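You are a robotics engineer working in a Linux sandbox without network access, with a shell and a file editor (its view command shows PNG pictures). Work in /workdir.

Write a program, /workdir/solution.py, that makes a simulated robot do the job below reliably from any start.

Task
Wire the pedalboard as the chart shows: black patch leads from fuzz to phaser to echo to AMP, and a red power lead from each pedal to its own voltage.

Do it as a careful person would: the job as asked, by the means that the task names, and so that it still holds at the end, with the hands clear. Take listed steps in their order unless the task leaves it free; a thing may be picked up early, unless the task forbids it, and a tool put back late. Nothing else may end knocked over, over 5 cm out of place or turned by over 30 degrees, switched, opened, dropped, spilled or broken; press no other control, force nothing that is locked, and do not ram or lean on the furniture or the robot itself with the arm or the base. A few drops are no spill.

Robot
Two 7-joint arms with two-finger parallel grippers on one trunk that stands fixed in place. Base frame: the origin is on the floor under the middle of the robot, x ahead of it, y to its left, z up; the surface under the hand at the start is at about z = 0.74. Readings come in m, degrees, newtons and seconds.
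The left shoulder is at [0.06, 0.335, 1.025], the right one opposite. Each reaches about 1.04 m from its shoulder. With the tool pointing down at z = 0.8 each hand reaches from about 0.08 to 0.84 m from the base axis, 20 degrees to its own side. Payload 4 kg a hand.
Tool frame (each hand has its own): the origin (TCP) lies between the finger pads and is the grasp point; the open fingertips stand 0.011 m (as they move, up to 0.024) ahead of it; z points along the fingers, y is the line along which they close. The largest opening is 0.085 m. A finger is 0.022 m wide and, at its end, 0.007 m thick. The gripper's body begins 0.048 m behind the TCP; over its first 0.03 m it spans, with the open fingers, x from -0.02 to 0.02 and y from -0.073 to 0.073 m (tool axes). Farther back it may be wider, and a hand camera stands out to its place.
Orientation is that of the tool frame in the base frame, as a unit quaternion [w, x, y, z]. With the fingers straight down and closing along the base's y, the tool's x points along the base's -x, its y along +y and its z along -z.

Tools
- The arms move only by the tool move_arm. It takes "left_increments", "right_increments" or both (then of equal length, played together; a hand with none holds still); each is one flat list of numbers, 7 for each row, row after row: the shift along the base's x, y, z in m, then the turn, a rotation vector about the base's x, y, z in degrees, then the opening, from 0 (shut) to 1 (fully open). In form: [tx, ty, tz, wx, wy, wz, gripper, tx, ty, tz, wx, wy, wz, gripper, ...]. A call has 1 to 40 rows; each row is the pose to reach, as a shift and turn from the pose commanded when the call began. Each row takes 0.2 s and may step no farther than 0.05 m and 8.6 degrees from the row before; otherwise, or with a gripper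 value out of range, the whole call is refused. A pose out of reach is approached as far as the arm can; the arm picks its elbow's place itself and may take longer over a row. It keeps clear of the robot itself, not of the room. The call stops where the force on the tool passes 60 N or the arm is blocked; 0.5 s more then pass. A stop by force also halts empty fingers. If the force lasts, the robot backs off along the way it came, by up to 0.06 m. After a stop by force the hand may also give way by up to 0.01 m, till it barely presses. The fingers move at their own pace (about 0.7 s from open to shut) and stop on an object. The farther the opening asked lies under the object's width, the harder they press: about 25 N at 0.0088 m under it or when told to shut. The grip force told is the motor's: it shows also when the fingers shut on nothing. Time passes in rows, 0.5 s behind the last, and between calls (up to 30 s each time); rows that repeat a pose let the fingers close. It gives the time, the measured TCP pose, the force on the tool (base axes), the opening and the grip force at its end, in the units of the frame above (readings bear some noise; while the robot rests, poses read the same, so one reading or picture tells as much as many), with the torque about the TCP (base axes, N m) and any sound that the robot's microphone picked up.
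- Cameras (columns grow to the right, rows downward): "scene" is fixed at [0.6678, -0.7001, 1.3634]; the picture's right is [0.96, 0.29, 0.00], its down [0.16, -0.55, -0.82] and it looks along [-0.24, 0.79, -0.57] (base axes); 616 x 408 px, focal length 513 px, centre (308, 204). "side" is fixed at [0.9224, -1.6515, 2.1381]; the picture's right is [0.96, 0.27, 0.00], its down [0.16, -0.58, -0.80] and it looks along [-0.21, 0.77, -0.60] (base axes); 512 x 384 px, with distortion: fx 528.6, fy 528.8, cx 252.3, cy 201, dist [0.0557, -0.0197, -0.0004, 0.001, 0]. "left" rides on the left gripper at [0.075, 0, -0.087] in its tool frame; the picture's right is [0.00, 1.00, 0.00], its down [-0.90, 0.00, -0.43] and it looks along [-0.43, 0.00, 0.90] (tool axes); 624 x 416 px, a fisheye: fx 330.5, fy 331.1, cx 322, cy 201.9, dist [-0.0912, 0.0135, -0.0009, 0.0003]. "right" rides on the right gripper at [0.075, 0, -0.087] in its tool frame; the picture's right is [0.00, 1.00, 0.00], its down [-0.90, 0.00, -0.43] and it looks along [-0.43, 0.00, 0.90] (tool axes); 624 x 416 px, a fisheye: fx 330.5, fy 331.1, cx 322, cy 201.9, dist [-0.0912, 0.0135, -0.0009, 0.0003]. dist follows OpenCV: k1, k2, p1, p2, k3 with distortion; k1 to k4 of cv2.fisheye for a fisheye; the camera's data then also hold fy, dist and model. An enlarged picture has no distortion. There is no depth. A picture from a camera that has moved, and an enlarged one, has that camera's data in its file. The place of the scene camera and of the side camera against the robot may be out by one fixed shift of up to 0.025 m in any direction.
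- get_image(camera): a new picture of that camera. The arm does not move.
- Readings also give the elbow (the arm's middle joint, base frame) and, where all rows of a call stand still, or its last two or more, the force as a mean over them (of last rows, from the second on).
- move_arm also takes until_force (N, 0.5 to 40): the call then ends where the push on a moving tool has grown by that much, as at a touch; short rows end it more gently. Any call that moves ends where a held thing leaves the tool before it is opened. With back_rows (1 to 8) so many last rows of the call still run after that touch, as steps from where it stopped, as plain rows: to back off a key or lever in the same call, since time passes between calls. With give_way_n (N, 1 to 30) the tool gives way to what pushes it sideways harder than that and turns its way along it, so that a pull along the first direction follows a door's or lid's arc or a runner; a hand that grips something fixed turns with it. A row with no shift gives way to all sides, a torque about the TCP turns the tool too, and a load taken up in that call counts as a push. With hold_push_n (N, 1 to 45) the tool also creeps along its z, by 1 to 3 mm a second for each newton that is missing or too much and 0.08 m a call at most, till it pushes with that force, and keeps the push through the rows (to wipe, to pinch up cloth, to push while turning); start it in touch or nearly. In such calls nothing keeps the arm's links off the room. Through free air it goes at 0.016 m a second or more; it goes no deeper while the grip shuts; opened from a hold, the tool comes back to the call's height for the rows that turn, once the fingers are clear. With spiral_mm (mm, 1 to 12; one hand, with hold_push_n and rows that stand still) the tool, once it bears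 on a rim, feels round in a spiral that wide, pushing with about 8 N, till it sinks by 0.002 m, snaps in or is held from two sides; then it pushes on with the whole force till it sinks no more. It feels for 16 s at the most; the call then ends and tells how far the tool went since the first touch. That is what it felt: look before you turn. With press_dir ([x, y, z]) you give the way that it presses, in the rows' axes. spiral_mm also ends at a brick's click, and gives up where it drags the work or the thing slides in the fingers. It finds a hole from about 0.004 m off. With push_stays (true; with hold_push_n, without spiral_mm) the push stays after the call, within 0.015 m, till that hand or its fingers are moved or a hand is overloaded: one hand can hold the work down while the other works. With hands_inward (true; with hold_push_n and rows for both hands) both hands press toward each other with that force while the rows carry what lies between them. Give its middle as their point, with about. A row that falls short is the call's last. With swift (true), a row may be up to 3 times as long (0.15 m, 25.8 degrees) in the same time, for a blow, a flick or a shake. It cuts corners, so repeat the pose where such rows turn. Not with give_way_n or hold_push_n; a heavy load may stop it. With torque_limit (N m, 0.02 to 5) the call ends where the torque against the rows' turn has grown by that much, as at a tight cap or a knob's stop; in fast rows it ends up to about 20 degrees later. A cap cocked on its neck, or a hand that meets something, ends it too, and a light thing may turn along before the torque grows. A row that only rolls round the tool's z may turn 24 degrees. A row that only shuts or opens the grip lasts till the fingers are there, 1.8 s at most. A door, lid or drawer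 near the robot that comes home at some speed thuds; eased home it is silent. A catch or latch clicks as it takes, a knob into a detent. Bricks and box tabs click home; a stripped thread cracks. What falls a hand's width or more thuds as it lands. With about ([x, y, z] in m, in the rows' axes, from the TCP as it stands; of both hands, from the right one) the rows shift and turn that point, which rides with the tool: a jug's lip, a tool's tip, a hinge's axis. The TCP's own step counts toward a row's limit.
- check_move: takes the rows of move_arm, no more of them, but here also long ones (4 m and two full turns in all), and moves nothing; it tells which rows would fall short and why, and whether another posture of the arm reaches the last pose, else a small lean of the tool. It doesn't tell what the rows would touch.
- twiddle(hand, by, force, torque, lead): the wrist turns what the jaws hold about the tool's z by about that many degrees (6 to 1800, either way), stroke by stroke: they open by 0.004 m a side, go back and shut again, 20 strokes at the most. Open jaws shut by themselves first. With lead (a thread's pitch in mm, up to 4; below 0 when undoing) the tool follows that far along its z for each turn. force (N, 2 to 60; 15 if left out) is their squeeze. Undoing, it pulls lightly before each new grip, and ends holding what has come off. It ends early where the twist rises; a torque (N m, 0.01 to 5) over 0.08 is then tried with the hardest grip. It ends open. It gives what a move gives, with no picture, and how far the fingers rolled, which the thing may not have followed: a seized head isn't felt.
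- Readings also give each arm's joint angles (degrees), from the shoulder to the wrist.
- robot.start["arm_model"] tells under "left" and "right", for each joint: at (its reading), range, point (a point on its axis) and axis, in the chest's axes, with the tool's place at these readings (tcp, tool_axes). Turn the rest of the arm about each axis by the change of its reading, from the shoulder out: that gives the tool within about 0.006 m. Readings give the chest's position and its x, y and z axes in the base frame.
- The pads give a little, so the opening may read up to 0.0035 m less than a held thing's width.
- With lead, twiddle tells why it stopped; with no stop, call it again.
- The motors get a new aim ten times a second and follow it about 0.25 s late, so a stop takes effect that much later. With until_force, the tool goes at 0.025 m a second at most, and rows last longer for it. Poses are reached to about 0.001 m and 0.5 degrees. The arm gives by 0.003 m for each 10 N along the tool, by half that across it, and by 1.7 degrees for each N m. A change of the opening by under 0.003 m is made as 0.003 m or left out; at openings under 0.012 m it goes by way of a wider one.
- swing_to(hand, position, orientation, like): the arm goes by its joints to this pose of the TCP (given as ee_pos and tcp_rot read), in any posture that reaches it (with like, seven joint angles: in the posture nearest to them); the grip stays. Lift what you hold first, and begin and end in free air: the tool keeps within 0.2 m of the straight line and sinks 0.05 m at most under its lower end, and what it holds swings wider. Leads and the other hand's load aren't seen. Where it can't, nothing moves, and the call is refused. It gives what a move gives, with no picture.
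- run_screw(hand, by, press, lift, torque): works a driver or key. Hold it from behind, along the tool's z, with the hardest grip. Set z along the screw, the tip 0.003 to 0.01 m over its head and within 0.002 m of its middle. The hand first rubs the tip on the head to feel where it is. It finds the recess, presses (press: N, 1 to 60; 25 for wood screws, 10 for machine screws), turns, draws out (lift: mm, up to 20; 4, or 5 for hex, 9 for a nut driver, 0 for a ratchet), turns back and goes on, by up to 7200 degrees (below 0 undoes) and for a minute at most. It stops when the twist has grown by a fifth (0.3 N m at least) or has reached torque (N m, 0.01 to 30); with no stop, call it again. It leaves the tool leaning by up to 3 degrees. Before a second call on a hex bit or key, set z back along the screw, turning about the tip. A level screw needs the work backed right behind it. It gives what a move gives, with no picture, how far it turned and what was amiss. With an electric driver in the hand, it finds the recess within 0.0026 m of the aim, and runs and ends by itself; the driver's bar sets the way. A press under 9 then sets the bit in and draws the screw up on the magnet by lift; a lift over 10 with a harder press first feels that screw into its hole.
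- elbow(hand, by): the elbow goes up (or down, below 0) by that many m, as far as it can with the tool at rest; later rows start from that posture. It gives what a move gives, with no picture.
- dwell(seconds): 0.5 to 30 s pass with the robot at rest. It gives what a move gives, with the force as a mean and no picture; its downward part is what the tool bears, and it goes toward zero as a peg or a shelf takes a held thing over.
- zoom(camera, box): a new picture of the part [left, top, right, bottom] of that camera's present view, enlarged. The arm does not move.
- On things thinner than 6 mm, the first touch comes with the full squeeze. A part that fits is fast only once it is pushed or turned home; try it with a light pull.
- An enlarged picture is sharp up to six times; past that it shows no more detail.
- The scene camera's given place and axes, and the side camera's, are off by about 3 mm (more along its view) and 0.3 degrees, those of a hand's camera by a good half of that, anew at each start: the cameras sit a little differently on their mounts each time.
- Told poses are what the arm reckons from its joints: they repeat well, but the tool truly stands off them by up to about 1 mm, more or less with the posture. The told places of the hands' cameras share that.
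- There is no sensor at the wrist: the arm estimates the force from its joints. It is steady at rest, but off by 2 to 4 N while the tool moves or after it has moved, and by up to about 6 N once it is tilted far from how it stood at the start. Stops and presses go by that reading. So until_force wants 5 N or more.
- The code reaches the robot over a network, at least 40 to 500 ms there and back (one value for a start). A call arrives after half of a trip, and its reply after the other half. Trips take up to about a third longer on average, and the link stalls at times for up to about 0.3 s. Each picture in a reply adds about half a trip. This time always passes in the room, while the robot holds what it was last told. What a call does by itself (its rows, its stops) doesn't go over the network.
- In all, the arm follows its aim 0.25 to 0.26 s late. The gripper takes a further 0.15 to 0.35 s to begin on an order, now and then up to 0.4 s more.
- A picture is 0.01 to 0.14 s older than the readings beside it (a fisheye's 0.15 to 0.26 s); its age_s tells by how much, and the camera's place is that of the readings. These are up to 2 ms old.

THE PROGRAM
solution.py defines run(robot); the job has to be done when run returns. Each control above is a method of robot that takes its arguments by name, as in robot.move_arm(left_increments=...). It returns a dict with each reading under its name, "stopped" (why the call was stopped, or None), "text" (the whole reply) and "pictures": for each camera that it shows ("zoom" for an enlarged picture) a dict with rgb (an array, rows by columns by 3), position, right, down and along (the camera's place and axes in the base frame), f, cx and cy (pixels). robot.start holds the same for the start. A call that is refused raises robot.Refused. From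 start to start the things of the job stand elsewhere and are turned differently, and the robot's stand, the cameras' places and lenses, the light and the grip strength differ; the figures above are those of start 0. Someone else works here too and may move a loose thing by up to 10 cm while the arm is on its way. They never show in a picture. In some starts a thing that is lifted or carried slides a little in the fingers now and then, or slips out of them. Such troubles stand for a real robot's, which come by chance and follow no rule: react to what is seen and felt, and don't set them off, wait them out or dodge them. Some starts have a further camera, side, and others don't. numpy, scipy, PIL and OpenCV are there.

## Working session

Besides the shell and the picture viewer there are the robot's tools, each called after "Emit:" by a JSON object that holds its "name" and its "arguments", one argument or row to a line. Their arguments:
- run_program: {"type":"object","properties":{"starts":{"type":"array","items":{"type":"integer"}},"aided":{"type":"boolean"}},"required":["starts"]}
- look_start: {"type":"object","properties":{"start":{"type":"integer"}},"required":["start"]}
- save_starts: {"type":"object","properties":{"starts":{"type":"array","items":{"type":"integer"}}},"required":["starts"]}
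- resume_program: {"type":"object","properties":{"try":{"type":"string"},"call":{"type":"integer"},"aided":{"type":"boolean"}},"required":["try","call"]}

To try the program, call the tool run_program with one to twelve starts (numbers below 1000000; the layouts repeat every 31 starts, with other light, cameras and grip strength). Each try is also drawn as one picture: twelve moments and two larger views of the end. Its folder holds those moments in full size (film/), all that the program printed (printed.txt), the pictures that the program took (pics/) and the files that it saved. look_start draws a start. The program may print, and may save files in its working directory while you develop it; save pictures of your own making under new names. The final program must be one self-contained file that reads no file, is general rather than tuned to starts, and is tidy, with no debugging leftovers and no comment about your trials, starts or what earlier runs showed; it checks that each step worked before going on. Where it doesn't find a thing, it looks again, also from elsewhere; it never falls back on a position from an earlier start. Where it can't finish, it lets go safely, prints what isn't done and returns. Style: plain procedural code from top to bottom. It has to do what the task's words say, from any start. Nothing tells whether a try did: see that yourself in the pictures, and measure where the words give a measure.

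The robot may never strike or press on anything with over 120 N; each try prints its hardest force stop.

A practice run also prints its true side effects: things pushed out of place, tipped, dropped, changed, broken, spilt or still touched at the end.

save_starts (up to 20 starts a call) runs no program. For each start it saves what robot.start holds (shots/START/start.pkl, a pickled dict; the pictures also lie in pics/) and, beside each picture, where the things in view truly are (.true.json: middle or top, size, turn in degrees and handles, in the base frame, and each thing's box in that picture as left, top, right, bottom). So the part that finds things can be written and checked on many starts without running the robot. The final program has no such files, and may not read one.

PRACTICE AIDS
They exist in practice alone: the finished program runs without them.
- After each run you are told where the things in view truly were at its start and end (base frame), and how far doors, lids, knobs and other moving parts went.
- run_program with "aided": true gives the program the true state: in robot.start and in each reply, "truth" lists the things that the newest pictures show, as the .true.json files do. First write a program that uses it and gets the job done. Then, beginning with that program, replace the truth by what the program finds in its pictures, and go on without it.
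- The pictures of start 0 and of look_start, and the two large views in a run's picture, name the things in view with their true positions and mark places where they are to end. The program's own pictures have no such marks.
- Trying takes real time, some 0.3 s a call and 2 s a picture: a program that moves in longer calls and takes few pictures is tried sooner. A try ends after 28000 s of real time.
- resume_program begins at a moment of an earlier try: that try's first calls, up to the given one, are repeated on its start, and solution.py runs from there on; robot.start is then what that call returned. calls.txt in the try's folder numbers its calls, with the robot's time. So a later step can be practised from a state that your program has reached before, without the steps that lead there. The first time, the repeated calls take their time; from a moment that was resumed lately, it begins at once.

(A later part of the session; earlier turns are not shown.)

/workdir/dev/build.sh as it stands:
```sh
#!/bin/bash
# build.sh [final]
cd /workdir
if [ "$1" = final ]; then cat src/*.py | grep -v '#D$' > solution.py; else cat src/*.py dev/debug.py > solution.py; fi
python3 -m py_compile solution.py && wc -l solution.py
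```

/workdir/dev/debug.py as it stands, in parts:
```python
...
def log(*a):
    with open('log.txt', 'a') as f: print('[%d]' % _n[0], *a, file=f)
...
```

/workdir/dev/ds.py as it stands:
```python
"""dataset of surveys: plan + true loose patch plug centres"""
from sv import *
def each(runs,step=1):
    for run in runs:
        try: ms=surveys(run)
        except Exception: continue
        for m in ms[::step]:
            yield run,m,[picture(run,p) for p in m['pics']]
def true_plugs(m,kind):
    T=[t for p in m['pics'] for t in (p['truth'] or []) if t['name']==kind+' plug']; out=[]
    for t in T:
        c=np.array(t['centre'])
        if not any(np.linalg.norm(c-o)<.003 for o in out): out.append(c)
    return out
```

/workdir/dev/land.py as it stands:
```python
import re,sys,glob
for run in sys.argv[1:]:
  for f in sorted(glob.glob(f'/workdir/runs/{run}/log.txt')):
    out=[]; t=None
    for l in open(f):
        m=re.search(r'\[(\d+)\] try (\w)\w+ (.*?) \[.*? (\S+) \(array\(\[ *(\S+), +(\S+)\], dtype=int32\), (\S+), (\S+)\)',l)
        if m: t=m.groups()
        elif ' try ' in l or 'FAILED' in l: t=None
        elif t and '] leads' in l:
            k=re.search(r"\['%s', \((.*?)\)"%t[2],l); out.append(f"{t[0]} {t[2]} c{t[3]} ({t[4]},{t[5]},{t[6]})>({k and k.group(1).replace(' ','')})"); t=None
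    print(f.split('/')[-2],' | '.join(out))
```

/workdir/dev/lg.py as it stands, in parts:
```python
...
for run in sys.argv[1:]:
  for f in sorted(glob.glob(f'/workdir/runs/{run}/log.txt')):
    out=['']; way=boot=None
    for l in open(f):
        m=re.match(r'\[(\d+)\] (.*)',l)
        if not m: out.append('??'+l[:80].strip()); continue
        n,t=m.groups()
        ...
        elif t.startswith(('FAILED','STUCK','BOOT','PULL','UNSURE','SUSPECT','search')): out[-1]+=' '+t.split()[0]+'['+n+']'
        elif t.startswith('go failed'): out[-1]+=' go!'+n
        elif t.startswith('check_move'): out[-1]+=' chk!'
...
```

```bash
cd /workdir/dev; sed -i "s/' | '.join(out),'\\\\n')/' | '.join(out)[:1800],'\\\\n')/" lg.py; tail -1 lg.py; timeout 500 python3 dry.py 026_start1 221 301 363 026_start21 228 275 357 026_start10 255 763 168 2>&1 | cut -c1-200
```

```text
    print(f.split('/')[-2],' | '.join(out)[:1800],'\n')
026_start1 221 power 0
   try right FUZZ 9V [318  91] (8, 0) 0 gap 0.022 retreat 0.0 -2.4 (array([160, 179], dtype=int32), -90, 0.0)
   8.4 s
026_start1 301 power 1
   try right SUPPLY 18V [237 211] (8, 0) 0 gap 0.022 retreat 0.0 1.8 (array([199, 179], dtype=int32), 90, 0.0)
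   7.2 s
026_start1 363 power 2
   try right ECHO 12V [251 227] (8, 0) 0 gap 0.022 retreat 0.0 1.5 (array([280, 199], dtype=int32), 90, 0.0)
   6.4 s
026_start21 228 power 0
   try right SUPPLY 9V [366 193] (8, 0) 0 gap 0.022 retreat 0.0 1.5 (array([ 90, 209], dtype=int32), 90, 0.0)
   8.1 s
026_start21 275 power 1
   try right PHASER 18V [302  85] (8, 0) 0 gap 0.022 retreat 0.0 -1.6 (array([350, 179], dtype=int32), -90, 0.0)
   7.5 s
026_start21 357 power 2
   try right SUPPLY 12V [319 274] (15, 0) 0 gap 0.022 retreat 0.0 2.6 (array([400, 199], dtype=int32), -90, 0.0)
   6.8 s
026_start10 255 power 0
   try right FUZZ 9V [182 124] (8, 0) 0 gap 0.022 retreat 0.0 -0.4 (array([180, 189], dtype=int32), -90, 0.0)
   9.0 s
026_start10 763 power 1
   try left PHASER 18V [321 236] (-6, 0) 0 gap 0.022 retreat 0.0 10.9 (array([  9, 189], dtype=int32), 90, 0.6)
   7.8 s
026_start10 168 patch 2
   try right AMP [197 180] (8, -5) 0 gap 0.024 retreat 0.0 6.2 (array([490, 129], dtype=int32), -90, 0.0)
   9.3 s
```

View /tmp/a.png

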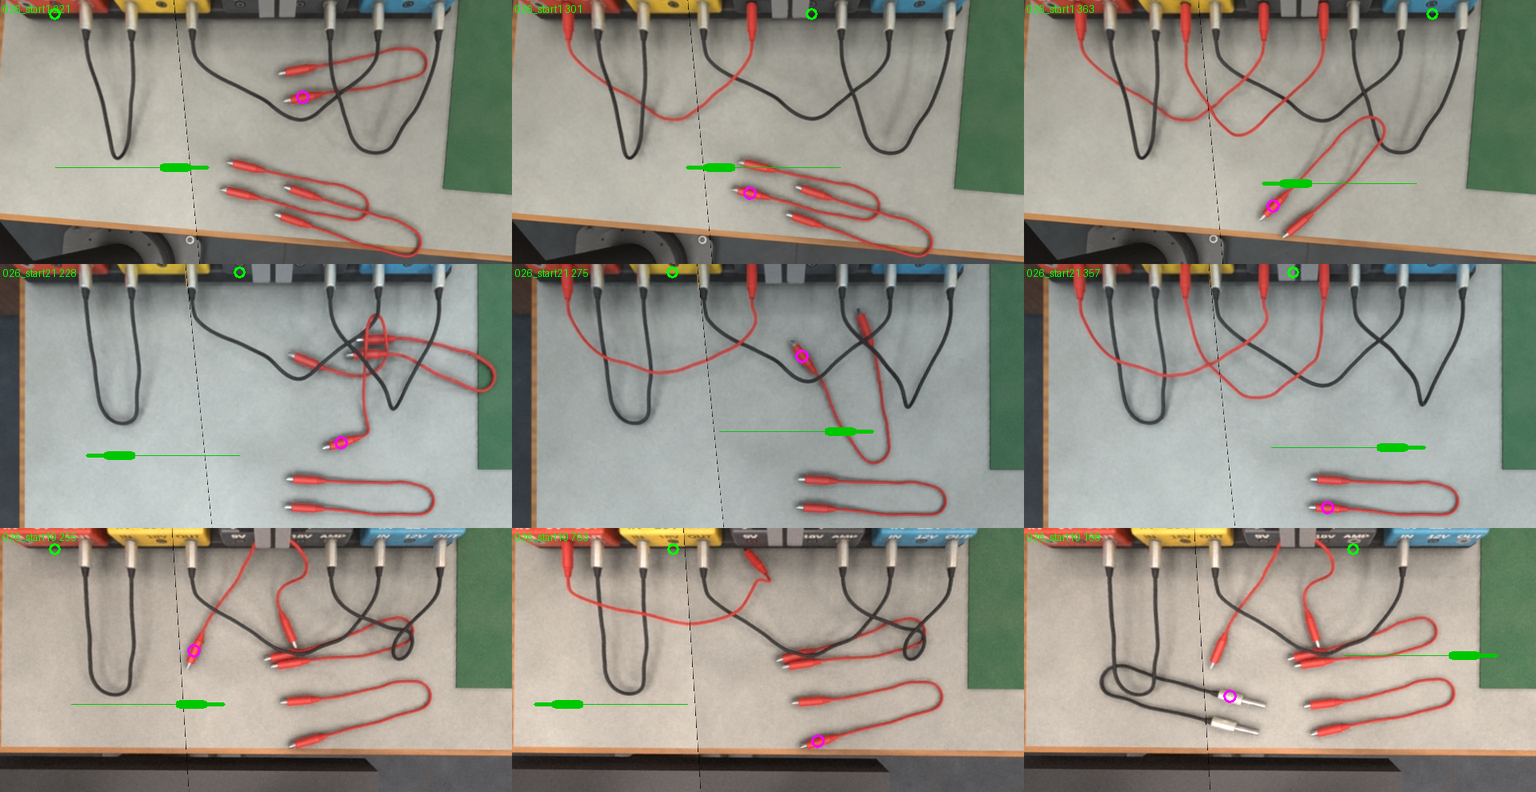

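```bash
cd /workdir; dev/build.sh
```

```text
1485 solution.py
```

Emit:
{"name": "run_program", "arguments": {
  "starts": [41,31,34,45],
  "aided": true
}}

```text
start 41: the program ran to its end; ended at 1731 s after 720 calls; force stops 0; side effects: none; picture: runs/030_start41/film.png
truly, at the start (base frame, m): patch lead middle [0.262, -0.15, 0.743]; patch plug middle [0.219, -0.25, 0.746], turned 166.0 degrees; patch plug middle [0.253, -0.259, 0.746], turned 166.0 degrees; patch lead middle [0.325, -0.137, 0.743]; patch plug middle [0.302, -0.244, 0.746], turned 177.0 degrees; patch plug middle [0.337, -0.245, 0.746], turned 177.0 degrees; patch lead middle [0.385, -0.115, 0.743]; patch plug middle [0.368, -0.223, 0.746], turned 180.0 degrees; patch plug middle [0.403, -0.223, 0.746], turned 180.0 degrees; power lead middle [0.254, -0.462, 0.743]; power plug middle [0.215, -0.372, 0.745], turned 13.0 degrees; power plug middle [0.249, -0.364, 0.745], turned 13.0 degrees; power lead middle [0.333, -0.443, 0.743]; power plug middle [0.301, -0.351, 0.745], turned 11.0 degrees; power plug middle [0.335, -0.344, 0.745], turned -169.0 degrees; power lead middle [0.402, -0.498, 0.742]
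truly, at the end (base frame, m): patch lead middle [0.33, -0.456, 0.769]; patch plug middle [0.431, -0.517, 0.786], turned 86.0 degrees; patch plug middle [0.432, -0.394, 0.786], turned 85.0 degrees; patch lead middle [0.325, -0.14, 0.77]; patch plug middle [0.43, -0.169, 0.786], turned 89.0 degrees; patch plug middle [0.43, -0.117, 0.786], turned -86.0 degrees; patch lead middle [0.347, -0.345, 0.764]; patch plug middle [0.431, -0.449, 0.786], turned 83.0 degrees; patch plug middle [0.431, -0.237, 0.786], turned -86.0 degrees; power lead middle [0.242, -0.465, 0.743]; power plug middle [0.21, -0.374, 0.746], turned 3.0 degrees; power plug middle [0.234, -0.367, 0.746], turned -163.0 degrees; power lead middle [0.358, -0.183, 0.768]; power plug middle [0.42, -0.292, 0.785], turned 96.0 degrees; power plug middle [0.419, -0.083, 0.786], turned -91.0 degrees; power lead middle [0.262, -0.17, 0.757]
e "solution.py", line 991, in take_turn
    go(robot, other, [ready(job['board'], other), (PARKED[other], (job['board'][2], 0, 0))], 0.0, settle=0)
    ~~^^^^^^^^^^^^^^^^^^^^^^^^^^^^^^^^^^^^^^^^^^^^^^^^^^^^^^^^^^^^^^^^^^^^^^^^^^^^^^^^^^^^^^^^^^^^^^^^^^^^^
  File "solution.py", line 173, in go
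    reply = note(robot.move_arm(**rows_to(hand, part, gap), **options))
                 ~~~~~~~~~~~~~~^^^^^^^^^^^^^^^^^^^^^^^^^^^^^^^^^^^^^^^
  File "solution.py", line 1473, in f
    if _n[0] > 720: raise RuntimeError("call cap")
                    ^^^^^^^^^^^^^^^^^^^^^^^^^^^^^^
RuntimeError: call cap

{'SEATED': 8, 'FAILED': 6, 'SHIFT': 9, 'PULL': 1} cpu 180

start 31: the program ran to its end; ended at 1718 s after 720 calls; force stops 0; side effects: ped power2 a is still touched; picture: runs/030_start31/film.png
truly, at the start (base frame, m): patch lead middle [0.26, 0.07, 0.743]; patch plug middle [0.342, -0.002, 0.746], turned -122.0 degrees; patch plug middle [0.36, 0.028, 0.746], turned 59.0 degrees; patch lead middle [0.4, 0.041, 0.743]; patch plug middle [0.425, -0.066, 0.746], turned -157.0 degrees; patch plug middle [0.458, -0.051, 0.746], turned -157.0 degrees; patch lead middle [0.432, 0.113, 0.747]; patch plug middle [0.504, 0.031, 0.746], turned -136.0 degrees; patch plug middle [0.515, 0.054, 0.748], turned -134.0 degrees; power lead middle [0.593, -0.231, 0.743]; power plug middle [0.508, -0.181, 0.745], turned 49.0 degrees; power plug middle [0.531, -0.155, 0.745], turned 49.0 degrees; power lead middle [0.607, -0.166, 0.743]; power plug middle [0.526, -0.11, 0.745], turned 45.0 degrees; power plug middle [0.551, -0.085, 0.745], turned 45.0 degrees; power lead middle [0.67, -0.131, 0.743]
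truly, at the end (base frame, m): patch lead middle [0.565, -0.04, 0.774]; patch plug middle [0.702, -0.048, 0.786], turned 111.0 degrees; patch plug middle [0.547, 0.096, 0.786], turned -39.0 degrees; patch lead middle [0.409, 0.085, 0.77]; patch plug middle [0.458, 0.178, 0.786], turned -39.0 degrees; patch plug middle [0.496, 0.143, 0.786], turned -43.0 degrees; patch lead middle [0.633, -0.123, 0.787]; patch plug middle [0.751, -0.095, 0.786], turned -46.0 degrees; patch plug middle [0.662, -0.01, 0.786], turned -31.0 degrees; power lead middle [0.394, -0.016, 0.749]; power plug middle [0.373, -0.075, 0.746], turned -88.0 degrees; power plug middle [0.406, -0.014, 0.746], turned 169.0 degrees; power lead middle [0.449, 0.064, 0.78]; power plug middle [0.427, 0.193, 0.786], turned -62.0 degrees; power plug middle [0.579, 0.051, 0.785], turned -50.0 degrees; power lead middle [0.486, -0.031, 0.765]
ne 1188, in insert
    depth += press(robot, hand, centre, inward, full + 0.010, 14.0, 0.0)
             ~~~~~^^^^^^^^^^^^^^^^^^^^^^^^^^^^^^^^^^^^^^^^^^^^^^^^^^^^^^
  File "solution.py", line 1152, in press
    reply = nudge(robot, hand, shift, gap, rows=2, turn=turn)
  File "solution.py", line 187, in nudge
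    return note(robot.move_arm(**{hand + '_increments': flat}))
                ~~~~~~~~~~~~~~^^^^^^^^^^^^^^^^^^^^^^^^^^^^^^^^
  File "solution.py", line 1473, in f
    if _n[0] > 720: raise RuntimeError("call cap")
                    ^^^^^^^^^^^^^^^^^^^^^^^^^^^^^^
RuntimeError: call cap

{'SEATED': 8, 'FAILED': 10, 'SHIFT': 5} cpu 194

start 34: the program ran to its end; ended at 1302 s after 622 calls; force stops 0; side effects: none; picture: runs/030_start34/film.png
truly, at the start (base frame, m): patch lead middle [0.261, -0.162, 0.743]; patch plug middle [0.222, -0.264, 0.746], turned 168.0 degrees; patch plug middle [0.257, -0.271, 0.746], turned 168.0 degrees; patch lead middle [0.321, -0.18, 0.743]; patch plug middle [0.302, -0.287, 0.746], turned 179.0 degrees; patch plug middle [0.337, -0.288, 0.746], turned 179.0 degrees; patch lead middle [0.443, -0.203, 0.743]; patch plug middle [0.411, -0.307, 0.746], turned 172.0 degrees; patch plug middle [0.446, -0.312, 0.746], turned 172.0 degrees; power lead middle [0.216, -0.51, 0.743]; power plug middle [0.211, -0.411, 0.745], turned -7.0 degrees; power plug middle [0.246, -0.415, 0.745], turned -7.0 degrees; power lead middle [0.32, -0.526, 0.743]; power plug middle [0.285, -0.434, 0.745], turned 10.0 degrees; power plug middle [0.319, -0.427, 0.745], turned 10.0 degrees; power lead middle [0.462, -0.487, 0.743]
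truly, at the end (base frame, m): patch lead middle [0.381, -0.49, 0.783]; patch plug middle [0.483, -0.554, 0.786], turned 87.0 degrees; patch plug middle [0.485, -0.431, 0.786], turned -55.0 degrees; patch lead middle [0.402, -0.377, 0.768]; patch plug middle [0.485, -0.485, 0.786], turned 86.0 degrees; patch plug middle [0.492, -0.274, 0.786], turned -75.0 degrees; patch lead middle [0.396, -0.177, 0.765]; patch plug middle [0.497, -0.154, 0.786], turned -87.0 degrees; patch plug middle [0.494, -0.206, 0.786], turned -92.0 degrees; power lead middle [0.394, -0.433, 0.799]; power plug middle [0.472, -0.519, 0.786], turned 93.0 degrees; power plug middle [0.479, -0.362, 0.786], turned 87.0 degrees; power lead middle [0.404, -0.314, 0.776]; power plug middle [0.478, -0.396, 0.786], turned 89.0 degrees; power plug middle [0.483, -0.24, 0.786], turned -130.0 degrees; power lead middle [0.407, -0.22, 0.774]
All six leads are connected.
{'SEATED': 12, 'FAILED': 2, 'SHIFT': 4} cpu 143

start 45: the program ran to its end; ended at 1702 s after 720 calls; force stops 0; side effects: ped power0 is still touched; picture: runs/030_start45/film.png
truly, at the start (base frame, m): patch lead middle [0.337, 0.071, 0.743]; patch plug middle [0.401, -0.018, 0.746], turned -135.0 degrees; patch plug middle [0.425, 0.007, 0.746], turned -135.0 degrees; patch lead middle [0.362, 0.116, 0.743]; patch plug middle [0.44, 0.04, 0.746], turned -125.0 degrees; patch plug middle [0.46, 0.069, 0.746], turned -125.0 degrees; patch lead middle [0.444, 0.18, 0.743]; patch plug middle [0.513, 0.095, 0.746], turned -132.0 degrees; patch plug middle [0.536, 0.121, 0.746], turned -132.0 degrees; power lead middle [0.64, -0.206, 0.743]; power plug middle [0.565, -0.158, 0.745], turned 66.0 degrees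; power plug middle [0.579, -0.126, 0.745], turned -114.0 degrees; power lead middle [0.595, -0.07, 0.743]; power plug middle [0.51, -0.019, 0.745], turned 49.0 degrees; power plug middle [0.533, 0.007, 0.745], turned 49.0 degrees; power lead middle [0.68, -0.071, 0.743]
truly, at the end (base frame, m): patch lead middle [0.678, -0.044, 0.765]; patch plug middle [0.788, -0.004, 0.786], turned 123.0 degrees; patch plug middle [0.692, 0.073, 0.786], turned -38.0 degrees; patch lead middle [0.599, 0.038, 0.766]; patch plug middle [0.735, 0.038, 0.786], turned -15.0 degrees; patch plug middle [0.57, 0.171, 0.786], turned -32.0 degrees; patch lead middle [0.432, 0.148, 0.765]; patch plug middle [0.517, 0.214, 0.786], turned 114.0 degrees; patch plug middle [0.476, 0.246, 0.786], turned -38.0 degrees; power lead middle [0.555, 0.064, 0.766]; power plug middle [0.659, 0.087, 0.786], turned 140.0 degrees; power plug middle [0.537, 0.185, 0.786], turned 138.0 degrees; power lead middle [0.475, 0.134, 0.773]; power plug middle [0.606, 0.129, 0.785], turned -7.0 degrees; power plug middle [0.443, 0.259, 0.786], turned 139.0 degrees; power lead middle [0.579, -0.044, 0.744]
                                                 ~~~~~^^^^^^^^^^^^^
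  File "solution.py", line 1048, in pinch
    set_gap(robot, hand, 0.0)
    ~~~~~~~^^^^^^^^^^^^^^^^^^
  File "solution.py", line 997, in set_gap
    return nudge(robot, hand, np.zeros(3), gap, rows=3)
  File "solution.py", line 187, in nudge
    return note(robot.move_arm(**{hand + '_increments': flat}))
                ~~~~~~~~~~~~~~^^^^^^^^^^^^^^^^^^^^^^^^^^^^^^^^
  File "solution.py", line 1473, in f
    if _n[0] > 720: raise RuntimeError("call cap")
                    ^^^^^^^^^^^^^^^^^^^^^^^^^^^^^^
RuntimeError: call cap

{'SEATED': 10, 'FAILED': 7, 'SHIFT': 6, 'BOOT': 3, 'PULL': 1} cpu 177
```

```bash
cd /workdir/dev; python3 lg.py '030*'; python3 land.py '030*'
```

```text
030_start31  | 12:FUZZOUT@200,199 | 60:PHASERIN@174,156 | 95:way@338,93/4>204,145 | 112:ECHOIN@94,217 | 157:PHASEROUT@219,193 | 192:shift@150,67/40>142,170 go!199 | 207:shift@202,94/-30>204,170 high | 224:ECHOOUT@205,163 | 266:AMP@289,193 | 303:FUZZ9V@184,116 go!325 FAILED[328] | 332:FUZZ9V@168,104 FAILED[358] | 362:FUZZ9V@168,107 FAILED[387] | 390:FUZZ9V@347,232 FAILED[419] | 423:FUZZ9V@316,166 | 460:SUPPLY9V@177,167 FAILED[479] | 483:shift@166,172/12>195,202 | 497:SUPPLY9V@196,200 FAILED[521] | 525:shift@185,201/12>159,167 | 543:SUPPLY9V@159,164 | 570:SUPPLY18V@360,205 FAILED[598] | 601:SUPPLY18V@149,180 FAILED[625] | 628:PHASER18V@229,127 FAILED[651] | 654:L SUPPLY18V@348,197 chk! | 654:L SUPPLY18V@348,197 chk! | 654:L SUPPLY18V@348,197 chk! | 654:PHASER18V@225,129 FAILED[690] | 693:PHASER18V@313,200 | ??File "solution.py", line 1482, in run | ??try: _run(_Count(robot)) | ??~~~~^^^^^^^^^^^^^^^ | ??File "solution.py", line 1449, in run | ??wire(robot, job) | ??~~~~^^^^^^^^^^^^ | ??File "solution.py", line 1428, in wire | ??next_step(robot, job, plan, kind, index, tries[kind, index]) | ??~~~~~~~~~^^^^^^^^^^^^^^^^^^^^^^^^^^^^^^^^^^^^^^^^^^^^^^^^^^^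 | ??File "solution.py", line 1406, in next_step | ??if plug_one_end(robot, job, grips, done): | ??~~~~~~~~~~~~^^^^^^^^^^^^^^^^^^^^^^^^^ | ??File "solution.py", line 1317, in plug_one_end | ??result = connect(robot, job, grip) | ??File "solution.py", line 1225, in connect | ??result = insert(robot, board, grip, rise) | ??File "solution.py", line 1188, in insert | ??depth += press(robot, hand, centre, inward, full + 0.010, 14.0, 0.0) | ??~~~~~^^^^^^^^^^^^^^^^^^^^^^^^^^^^^^^^^^^^^^^^^^^^^^^^^^^^^^ | ??File "solution.py", line 1152, in press | ??reply = nudge(robot, hand, shift, gap, rows=2, turn=turn) | ??File "solution.py", line 187, in nu 

030_start34  | 12:FUZZOUT@214,83 | 61:PHASERIN@145,102 | 101:PHASEROUT@197,159 | 148:ECHOIN@373,109 | 186:AMP@183,240 | 237:ECHOOUT@432,104 | 274:FUZZ9V@318,79 | 315:shift@204,112/40>83,217 | 333:SUPPLY9V@86,234 | 365:PHASER18V@348,172 | 403:shift@273,152/12>291,87 | 423:SUPPLY18V@292,93 FAILED[450] | 454:shift@279,97/12>243,161 | 474:SUPPLY18V@246,164 | 508:ECHO12V@338,247 FAILED[532] | 538:ECHO12V@340,186 | 575:shift@266,161/40>433,219 | 593:SUPPLY12V@441,229 

030_start41  | 12:FUZZOUT@184,96 | 64:PHASERIN@192,122 FAILED[88] | 91:shift@179,124/12>123,107 | 110:PHASERIN@131,107 | 153:way@353,41/4>180,124 | 173:ECHOIN@162,67 PULL[201] | 231:PHASEROUT@179,71 | 267:AMP@198,178 | 317:shift@480,129/12>447,85 | 333:ECHOOUT@444,82 | 368:FUZZ9V@290,101 FAILED[397] | 403:FUZZ9V@290,92 FAILED[439] | 445:FUZZ9V@286,83 | 491:SUPPLY9V@158,170 chk! | 491:SUPPLY9V@158,170 chk! | 491:L SUPPLY9V@158,170 FAILED[519] | 527:shift@138,141/40>160,101(c11) chk! | 527:L shift@135,131/50>154,111(c11) | 550:shift@200,110/12>153,168 chk! | 550:shift@200,110/12>156,166 | 571:SUPPLY9V@163,103 chk! | 571:SUPPLY9V@163,103 chk! | 571:SUPPLY9V@163,103 chk! | 571:L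 SUPPLY9V@163,103 FAILED[600] | 609:L shift@163,100/4>209,149(c16) chk! | 609:L shift@163,100/4>209,149(c16) | 638:L SUPPLY9V@210,140 | 678:PHASER18V@158,152 chk! | 678:L SUPPLY18V@158,152 FAILED[710] | ??File "solution.py", line 1482, in run | ??try: _run(_Count(robot)) | ??~~~~^^^^^^^^^^^^^^^ | ??File "solution.py", line 1449, in run | ??wire(robot, job) | ??~~~~^^^^^^^^^^^^ | ??File "solution.py", line 1428, in wire | ??next_step(robot, job, plan, kind, index, tries[kind, index]) | ??~~~~~~~~~^^^^^^^^^^^^^^^^^^^^^^^^^^^^^^^^^^^^^^^^^^^^^^^^^^^ | ??File "solution.py", line 1406, in next_step | ??if plug_one_end(robot, job, grips, done): | ??~~~~~~~~~~~~^^^^^^^^^^^^^^^^^^^^^^^^^ | ??File "solution.py", line 1313, in plug_one_end | ??take_turn(robot, job, grip['hand']) | ??~~~~~~~~~^^^^^^^^^^^^^^^^^^^^^^^^^^ | ??File "solution.py", line 991, in take_turn | ??go(robot, other, [ready(job['board'], other), (PARKED[other], (job['board'][ | ??~~^^^^^^^^^^^^^^^^^^^^^^^^^^^^^^^^^^^^^^^^^^^^^^^^^^^^^^^^^^^^^^^^^^^^^^^^^^ | ??File "solution.py", line 173, in go | ??reply = note(robot.move_arm(**rows_to(hand, part, gap),  

030_start45  | 12:PHASERIN@181,90 | 57:FUZZOUT@21,96 | 105:ECHOIN@159,179 | 149:PHASEROUT@219,105 | 195:way@341,74/4>180,121 | 212:ECHOOUT@165,247 | 256:AMP@288,216 | 312:FUZZ9V@257,185 go!332 FAILED[335] | 339:FUZZ9V@386,260 FAILED[366] | 370:FUZZ9V@390,244 FAILED[397] | 401:FUZZ9V@392,230 FAILED[426] | 429:FUZZ9V@299,159 PULL[465] FAILED[478] | 481:FUZZ9V@197,178 | 514:SUPPLY9V@223,186 | 541:PHASER18V@250,165 r10 | 574:SUPPLY18V@344,215 FAILED[594] | 599:shift@317,179/50>281,223 | 614:SUPPLY18V@280,231 FAILED[633] | 637:shift@269,224/12>326,200 | 653:SUPPLY18V@325,194 | 679:shift@293,147/100>268,186 high | 690:shift@256,141/60>258,191(c13) high | 701:shift@305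,145/110>263,188 | 715:SUPPLY12V@260,163 | ??File "solution.py", line 1482, in run | ??try: _run(_Count(robot)) | ??~~~~^^^^^^^^^^^^^^^ | ??File "solution.py", line 1449, in run | ??wire(robot, job) | ??~~~~^^^^^^^^^^^^ | ??File "solution.py", line 1428, in wire | ??next_step(robot, job, plan, kind, index, tries[kind, index]) | ??~~~~~~~~~^^^^^^^^^^^^^^^^^^^^^^^^^^^^^^^^^^^^^^^^^^^^^^^^^^^ | ??File "solution.py", line 1406, in next_step | ??if plug_one_end(robot, job, grips, done): | ??~~~~~~~~~~~~^^^^^^^^^^^^^^^^^^^^^^^^^ | ??File "solution.py", line 1317, in plug_one_end | ??result = connect(robot, job, grip) | ??File "solution.py", line 1211, in connect | ??grip = take(robot, grip) | ??File "solution.py", line 1202, in take | ??if arrived and (seen or 'socket' not in grip) and pinch(robot, grip): | ??~~~~~^^^^^^^^^^^^^ | ??File "solution.py", line 1048, in pinch | ??set_gap(robot, hand, 0.0) | ??~~~~~~~^^^^^^^^^^^^^^^^^^ | ??File "solution.py", line 997, in set_gap | ??return nudge(robot, hand, np.zeros(3), gap, rows=3) | ??File "solution.py", line 187, in nudge | ??return note(robot.move_arm(**{hand + '_increments': flat 

030_start31 12 FUZZ OUT c1.3 (190,149,-90)>(174,156,-102,0.97) | 112 ECHO IN c2.2 (220,200,90)>(219,193,90,0.93) | 224 ECHO OUT c2.1 (280,199,90)>(289,193,90,0.94) | 423 FUZZ 9V c1.1 (159,179,-90)>(177,167,-70,1.0)
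030_start34 12 FUZZ OUT c-2.3 (150,99,-60)>(145,102,-93,0.95) | 101 PHASER OUT c1.7 (380,109,-75)>(373,109,-63,0.96) | 186 AMP c5.3 (430,99,-60)>(432,104,-31,0.85) | 274 FUZZ 9V c-2.0 (170,159,-75)>(238,97,-66,0.7) | 365 PHASER 18V c3.2 (240,159,-90)>(285,149,-78,0.99) | 538 ECHO 12V c4.5 (340,179,90)>(228,162,92,0.99)
030_start41 12 FUZZ OUT c1.0 (190,120,-90)>(192,122,-57,0.96) | 173 ECHO IN c4.2 (160,79,90)>(179,71,63,0.73) | 267 AMP c5.5 (490,120,-90)>(491,125,-68,0.88) | 445 FUZZ 9V c3.9 (199,179,-90)>(158,170,-149,1.0)
030_start45 12 PHASER IN c-1.6 (30,100,75)>(21,96,38,0.87) | 105 ECHO IN c1.6 (200,99,75)>(219,105,62,0.65) | 212 ECHO OUT c3.7 (310,229,105)>(288,216,106,0.93) | 481 FUZZ 9V c1.0 (170,199,-90)>(223,186,-77,0.89) | 541 PHASER 18V c2.7 (320,199,-90)>(344,215,-161,0.96)
```

```bash
cd /workdir/dev; sed -i "s/if not m: out.append('??'+l\[:80\].strip()); continue/if not m: continue/" lg.py; cat > fl.py <<'E'
"""fl.py RUN : the log lines of each failed attempt, compact"""
import re,sys,glob
for run in sys.argv[1:]:
  for f in sorted(glob.glob(f'/workdir/runs/{run}/log.txt')):
    cur=[]
    print('==',f.split('/')[-2])
    for l in open(f):
        m=re.match(r'\[(\d+)\] (.*)',l)
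        if not m: continue
        n,t=m.groups()
        if t.startswith('try'): cur=[' '.join(t.split()[1:5])[:30]]
        elif t.startswith(('held','socket','go failed','PULL','BOOT','gap','carried','close')): cur.append(n+':'+re.sub(r'\s+',' ',t)[:{'c':14,'g':10}.get(t[0],40) if not t.startswith(('close','go f')) else 260 if t.startswith('go f') else 50])
        elif t.startswith(('FAILED','STUCK')): print('  ',' | '.join(cur))
E
python3 fl.py '030*'
```

```text
== 030_start31
   right FUZZ 9V [184 | 307:close look [-0.5 -1.1 0. ] -0.4 0.98 0.99 | 310:gap 0.0109 | 318:carried True 0 | 320:held -1.5 6.0 0.47 0.3 -0.6 | 320:socket FUZZ 9V 0.7 [2. 1.2] | 322:held -3.5 22.0 0.24 0.11 0.0 | 325:go failed right (array([0.4695, 0.0178, 0.768 ]), array([141.2, 8. , 0. ])) [0.4698 0.0186 0.7763] [3.2, 76.6, -78.6, 82.9, -111.5, -76.4, 59.1] ["stopped in row 3 (right hand): the force on the tool changed by as much as was asked; the commanded pose now lies
   right FUZZ 9V [168 | 336:close look [-3.2 -0.1 0. ] -9.0 0.69 0.78 | 339:gap 0.0109 | 348:carried True 0 | 350:held -3.0 16.0 0.71 0.74 -0.6 | 350:socket FUZZ 9V 0.71 [1.8 1.2] | 352:held -4.5 24.0 0.3 0.22 0.0
   right FUZZ 9V [168 | 365:close look [-2.5 -0.5 0. ] -4.6 0.8 0.68 | 368:gap 0.0109 | 377:carried True 0 | 379:held -3.5 18.0 0.6 0.59 -0.6 | 379:socket FUZZ 9V 0.72 [2. 1.5] | 381:held -5.0 26.0 0.3 0.21 -0.6
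   right FUZZ 9V [347 | 394:close look [-0.5 -1.1 0. ] -1.4 0.98 1.0 | 397:gap 0.0109 | 408:carried True 0 | 410:held -2.0 10.0 0.54 0.35 -0.6 | 410:socket FUZZ 9V 0.67 [1.4 0.6] | 412:held -3.5 26.0 0.23 0.11 0.0
   right SUPPLY 9V [177 | 463:close look [-0.9 -0.7 0. ] 0.0 1.0 1.0 | 467:gap 0.0109 | 469:carried True 0 | 471:held -0.5 8.0 0.59 0.39 -0.6 | 471:socket SUPPLY 9V 0.69 [0.6 0.3] | 473:held -3.0 26.0 0.23 0.09 0.0
   right SUPPLY 9V [196 | 501:close look [ 0.6 -1.7 0. ] 1.6 1.0 0.96 | 506:gap 0.0109 | 510:carried True 0 | 512:held 0.0 6.0 0.59 0.37 0.0 | 512:socket SUPPLY 9V 0.7 [0.8 1.2] | 514:held -1.5 20.0 0.27 0.09 -0.6
   right SUPPLY 18V [360 | 573:close look [-0.4 -1.1 0. ] 0.0 0.8 1.0 | 576:gap 0.0109 | 588:carried True 0 | 590:held -1.5 10.0 0.63 0.44 0.0 | 590:socket SUPPLY 18V 0.66 [0. 0.] | 592:held -3.5 26.0 0.26 0.1 -0.6
   right SUPPLY 18V [149 | 604:close look [-1.2 -0.1 0. ] -1.2 0.8 0.89 | 607:gap 0.0109 | 615:carried True 0 | 617:held 0.0 6.0 0.55 0.32 -0.6 | 617:socket SUPPLY 18V 0.68 [1.2 0.3] | 619:held -1.0 20.0 0.26 0.09 0.0
   right PHASER 18V [229 | 631:close look [-1.8 0.4 0. ] -1.0 0.88 0.75 | 634:gap 0.0109 | 642:carried True 0 | 644:held -2.5 12.0 0.49 0.28 -0.6 | 644:socket PHASER 18V 0.7 [0.8 0.6] | 646:held -4.5 32.0 0.22 0.15 0.0
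   right PHASER 18V [225 | 668:close look [-1.8 0. 0. ] 0.0 0.86 0.83 | 671:gap 0.0109 | 681:carried True 0 | 683:held -2.0 8.0 0.53 0.34 -0.6 | 683:socket PHASER 18V 0.72 [0.6 2.1] | 685:held -3.5 32.0 0.22 0.15 0.0
== 030_start34
   right SUPPLY 18V [292 | 427:close look [-0.8 3.1 0. ] 1.0 0.9 0.96 | 432:gap 0.0108 | 437:carried True 0 | 439:held -0.5 12.0 0.85 0.81 0.0 | 439:socket SUPPLY 18V 0.79 [ 1. -0.6] | 441:held -3.0 30.0 0.27 0.14 0.6
   right ECHO 12V [338 | 512:close look [ 1.6 -3.5 0. ] -0.8 0.81 0.93 | 515:gap 0.0108 | 524:carried True 0 | 526:held 1.0 6.0 0.36 0.23 1.2
== 030_start41
   right PHASER IN [192 | 67:close look [0.8 1.9 0. ] 5.0 0.88 0.96 | 72:gap 0.0129 | 76:carried True 0 | 78:held -0.5 2.0 0.49 0.62 0.6 | 78:socket PHASER IN 0.45 [-3.2 0.7] | 80:held -1.5 6.0 0.56 0.71 0.0 | 80:socket PHASER IN 0.32 [8.5 7. ] | 82:held -1.5 6.0 0.61 0.73 0.0 | 82:socket PHASER IN 0.65 [-2. 1.6]
   right FUZZ 9V [290 | 372:close look [-0.8 0.4 0. ] -0.4 0.87 1.0 | 375:gap 0.0108 | 387:carried True 0 | 389:held -2.0 8.0 0.58 0.46 0.0 | 389:socket FUZZ 9V 0.67 [-1. 4.] | 391:held -3.5 22.0 0.29 0.15 0.0
   right FUZZ 9V [290 | 407:close look [-1.9 0.8 0. ] -2.2 0.8 0.91 | 412:gap 0.0108 | 429:carried True 0 | 431:held -1.5 12.0 0.58 0.68 0.0 | 431:socket FUZZ 9V 0.65 [-1.8 3. ] | 433:held -3.5 26.0 0.24 0.13 0.0
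   left SUPPLY 9V [158 | 504:close look [-3.4 -2. 0. ] 1.0 0.96 1.0 | 507:gap 0.0108 | 510:carried True 0 | 512:held -5.0 22.0 0.28 0.13 -0.6
   left SUPPLY 9V [163 | 583:close look [-3.9 -1.1 0. ] -3.2 0.89 1.0 | 586:gap 0.0108 | 589:carried True 0 | 591:held -3.5 10.0 0.84 0.83 0.0 | 591:socket SUPPLY 9V 0.81 [-0.9 3.8] | 593:held -5.0 20.0 0.39 0.22 -0.6
   left SUPPLY 18V [158 | 688:close look [-2.6 -1.4 0. ] -1.0 0.89 1.0 | 691:gap 0.0108 | 701:carried True 0 | 703:held -2.0 12.0 0.37 0.24 -1.2
== 030_start45
   right FUZZ 9V [257 | 316:close look [-5.7 2.7 0. ] -0.2 0.93 0.92 | 319:gap 0.0107 | 327:carried True 0 | 329:held -3.0 12.0 0.33 0.16 0.0 | 332:go failed right (array([ 0.5083, -0.0164, 0.768 ]), array([135.8, 8. , 0. ])) [ 0.5089 -0.0165 0.7751] [-1.7, 78.0, -79.8, 80.9, -110.4, -77.6, 60.0] ["stopped in row 3 (right hand): the force on the tool changed by as much as was asked; the commanded pose now
   right FUZZ 9V [386 | 343:close look [-6.6 2.2 0. ] -1.0 0.94 0.8 | 346:gap 0.0107 | 357:carried True 0 | 359:held -3.5 10.0 0.36 0.23 -0.6
   right FUZZ 9V [390 | 374:close look [-4. 2.8 0. ] 0.6 0.81 0.96 | 377:gap 0.0107 | 388:carried True 0 | 390:held -2.0 10.0 0.37 0.22 0.0
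   right FUZZ 9V [392 | 404:close look [-2. 2.1 0. ] 1.4 0.8 0.94 | 407:gap 0.0107 | 417:carried True 0 | 419:held -0.5 6.0 0.38 0.21 0.0
   right FUZZ 9V [299 | 432:close look [-0.9 -0.1 0. ] 2.6 0.86 0.84 | 435:gap 0.0107 | 446:carried True 0 | 448:held 2.0 4.0 0.33 0.18 -0.6 | 448:socket FUZZ 9V 0.77 [2.2 0.6] | 465:PULL 0.0151 | 468:held 0.5 6.0 0.36 0.21 -0.6 | 468:socket FUZZ 9V 0.46 [-1.2 -6.7] | 470:held 0.5 4.0 0.39 0.24 -0.6 | 470:socket FUZZ 9V 0.45 [-1.3 -7.4] | 472:held 0.5 4.0 0.37 0.24 -1.2 | 472:socket FUZZ 9V 0.46 [-1. -7.4]
   right SUPPLY 18V [344 | 579:close look [-5.7 -3.4 0. ] 0.0 0.81 0.96 | 582:gap 0.0107 | 585:carried True 0 | 587:held 1.5 14.0 0.3 0.12 -0.6
   right SUPPLY 18V [280 | 618:close look [-3.2 -4.8 0. ] 0.2 0.85 0.87 | 621:gap 0.0107 | 624:carried True 0 | 626:held 3.0 10.0 0.4 0.18 -0.6
```

```bash
cd /workdir/dev; cat hs6.py zs.py; python3 zs.py 030_start31 410 412 471 030_start45 359 448 587 030_start34 439 441 030_start41 512 591 593 78
```

```text
from hs import *
S=lib(); D=held(allruns('019*','024*','026*',*sys.argv[1:]))
K=marks('028_start1')['kept']; fs=sorted(glob.glob('/workdir/runs/028_start1/pics/*zoom.png'),key=lambda f:int(f.split('/')[-1].split('_')[0]))
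D+=[dict(run='028_start1',call=k['call'],kind='power',pic=dict(k,file=f),board=np.array([0.4123,0.1977,50.09]),socket='FUZZ 9V') for k,f in zip(K,fs) if k['call'] in (33,74)]
got=[]; S.log=lambda *a:got.append(a)
for kind in S.PLUGS:
  out=[]; E=[]
  for m in D:
    if m['kind']!=kind: continue
    p=m['pic']; pos,ax=p['tool']; S.tool_pose=lambda h:(pos,ax); new=int(m['run'][:3])>=28
    T=[t for t in p['truth'] or [] if t['name']==kind+' plug' and np.linalg.norm(np.array(t['centre'])-pos)<0.035]
    h=S.heading(m['board'][2]); pitch=np.degrees(np.arcsin(ax[:,2]@h))
    c=S.place(m['board'],S.SOCKETS[m['socket']],0.062 if new else S.PLUGS[kind]['tip']+0.017,S.JACK_Z+(np.clip(0.036*np.tan(np.radians(48-pitch))-0.03,-0.008,0.02) if new else 0))
    if not new and m['socket']=='FUZZ 9V': continue
    S.find_held(rgb(m),dict(kind=kind,hand='right',meant=((c-pos)@ax*[1,0,1],pitch),angles=(0,pitch,0))); _,s,d,sc,*rest=got[-1]; name=f"{m['run'][1:3]}_{m['run'][9:]}:{m['call']}"
    if T:
        t=min(T,key=lambda t:np.linalg.norm(np.array(t['centre'])-pos-ax[:,2]*0.018)); ts=((np.array(t['centre'])-c)@h-(0.01 if kind=='patch' else 0))*1000; td=90-t['tilt']
        E.append((s-ts,d-td,sc))
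        if abs(d-td)>4 or abs(s-ts)>3 or abs(td)>5 or sc<0.55: out.append(f'{name} s{s:.0f}/{ts:.0f} d{d:.0f}/{td} {sc:.2f} {rest}')
    elif abs(d)>4 or sc<0.55 or new: out.append(f'{name} s{s:.0f} d{d:.0f} {sc:.2f} {rest}')
  E=np.array(E); print(kind,np.median(E,0),np.percentile(E,[5,25,75,95],axis=0).round(2).T); print('\n'.join(out))
"""zs.py RUN call...: the zoom pictures nearest to these calls"""
from sv import *
ims=[];lab=[]
for a in sys.argv[1:]:
    if 'start' in a: run=a; K=marks(run)['kept']; continue
    k=min(K,key=lambda k:abs(k['call']-int(a))); ims.append(picture(run,k)['rgb']); lab.append(f'{run} {k["call"]}')
mont(ims,min(4,len(ims)),labels=lab,scale=0.62)
```

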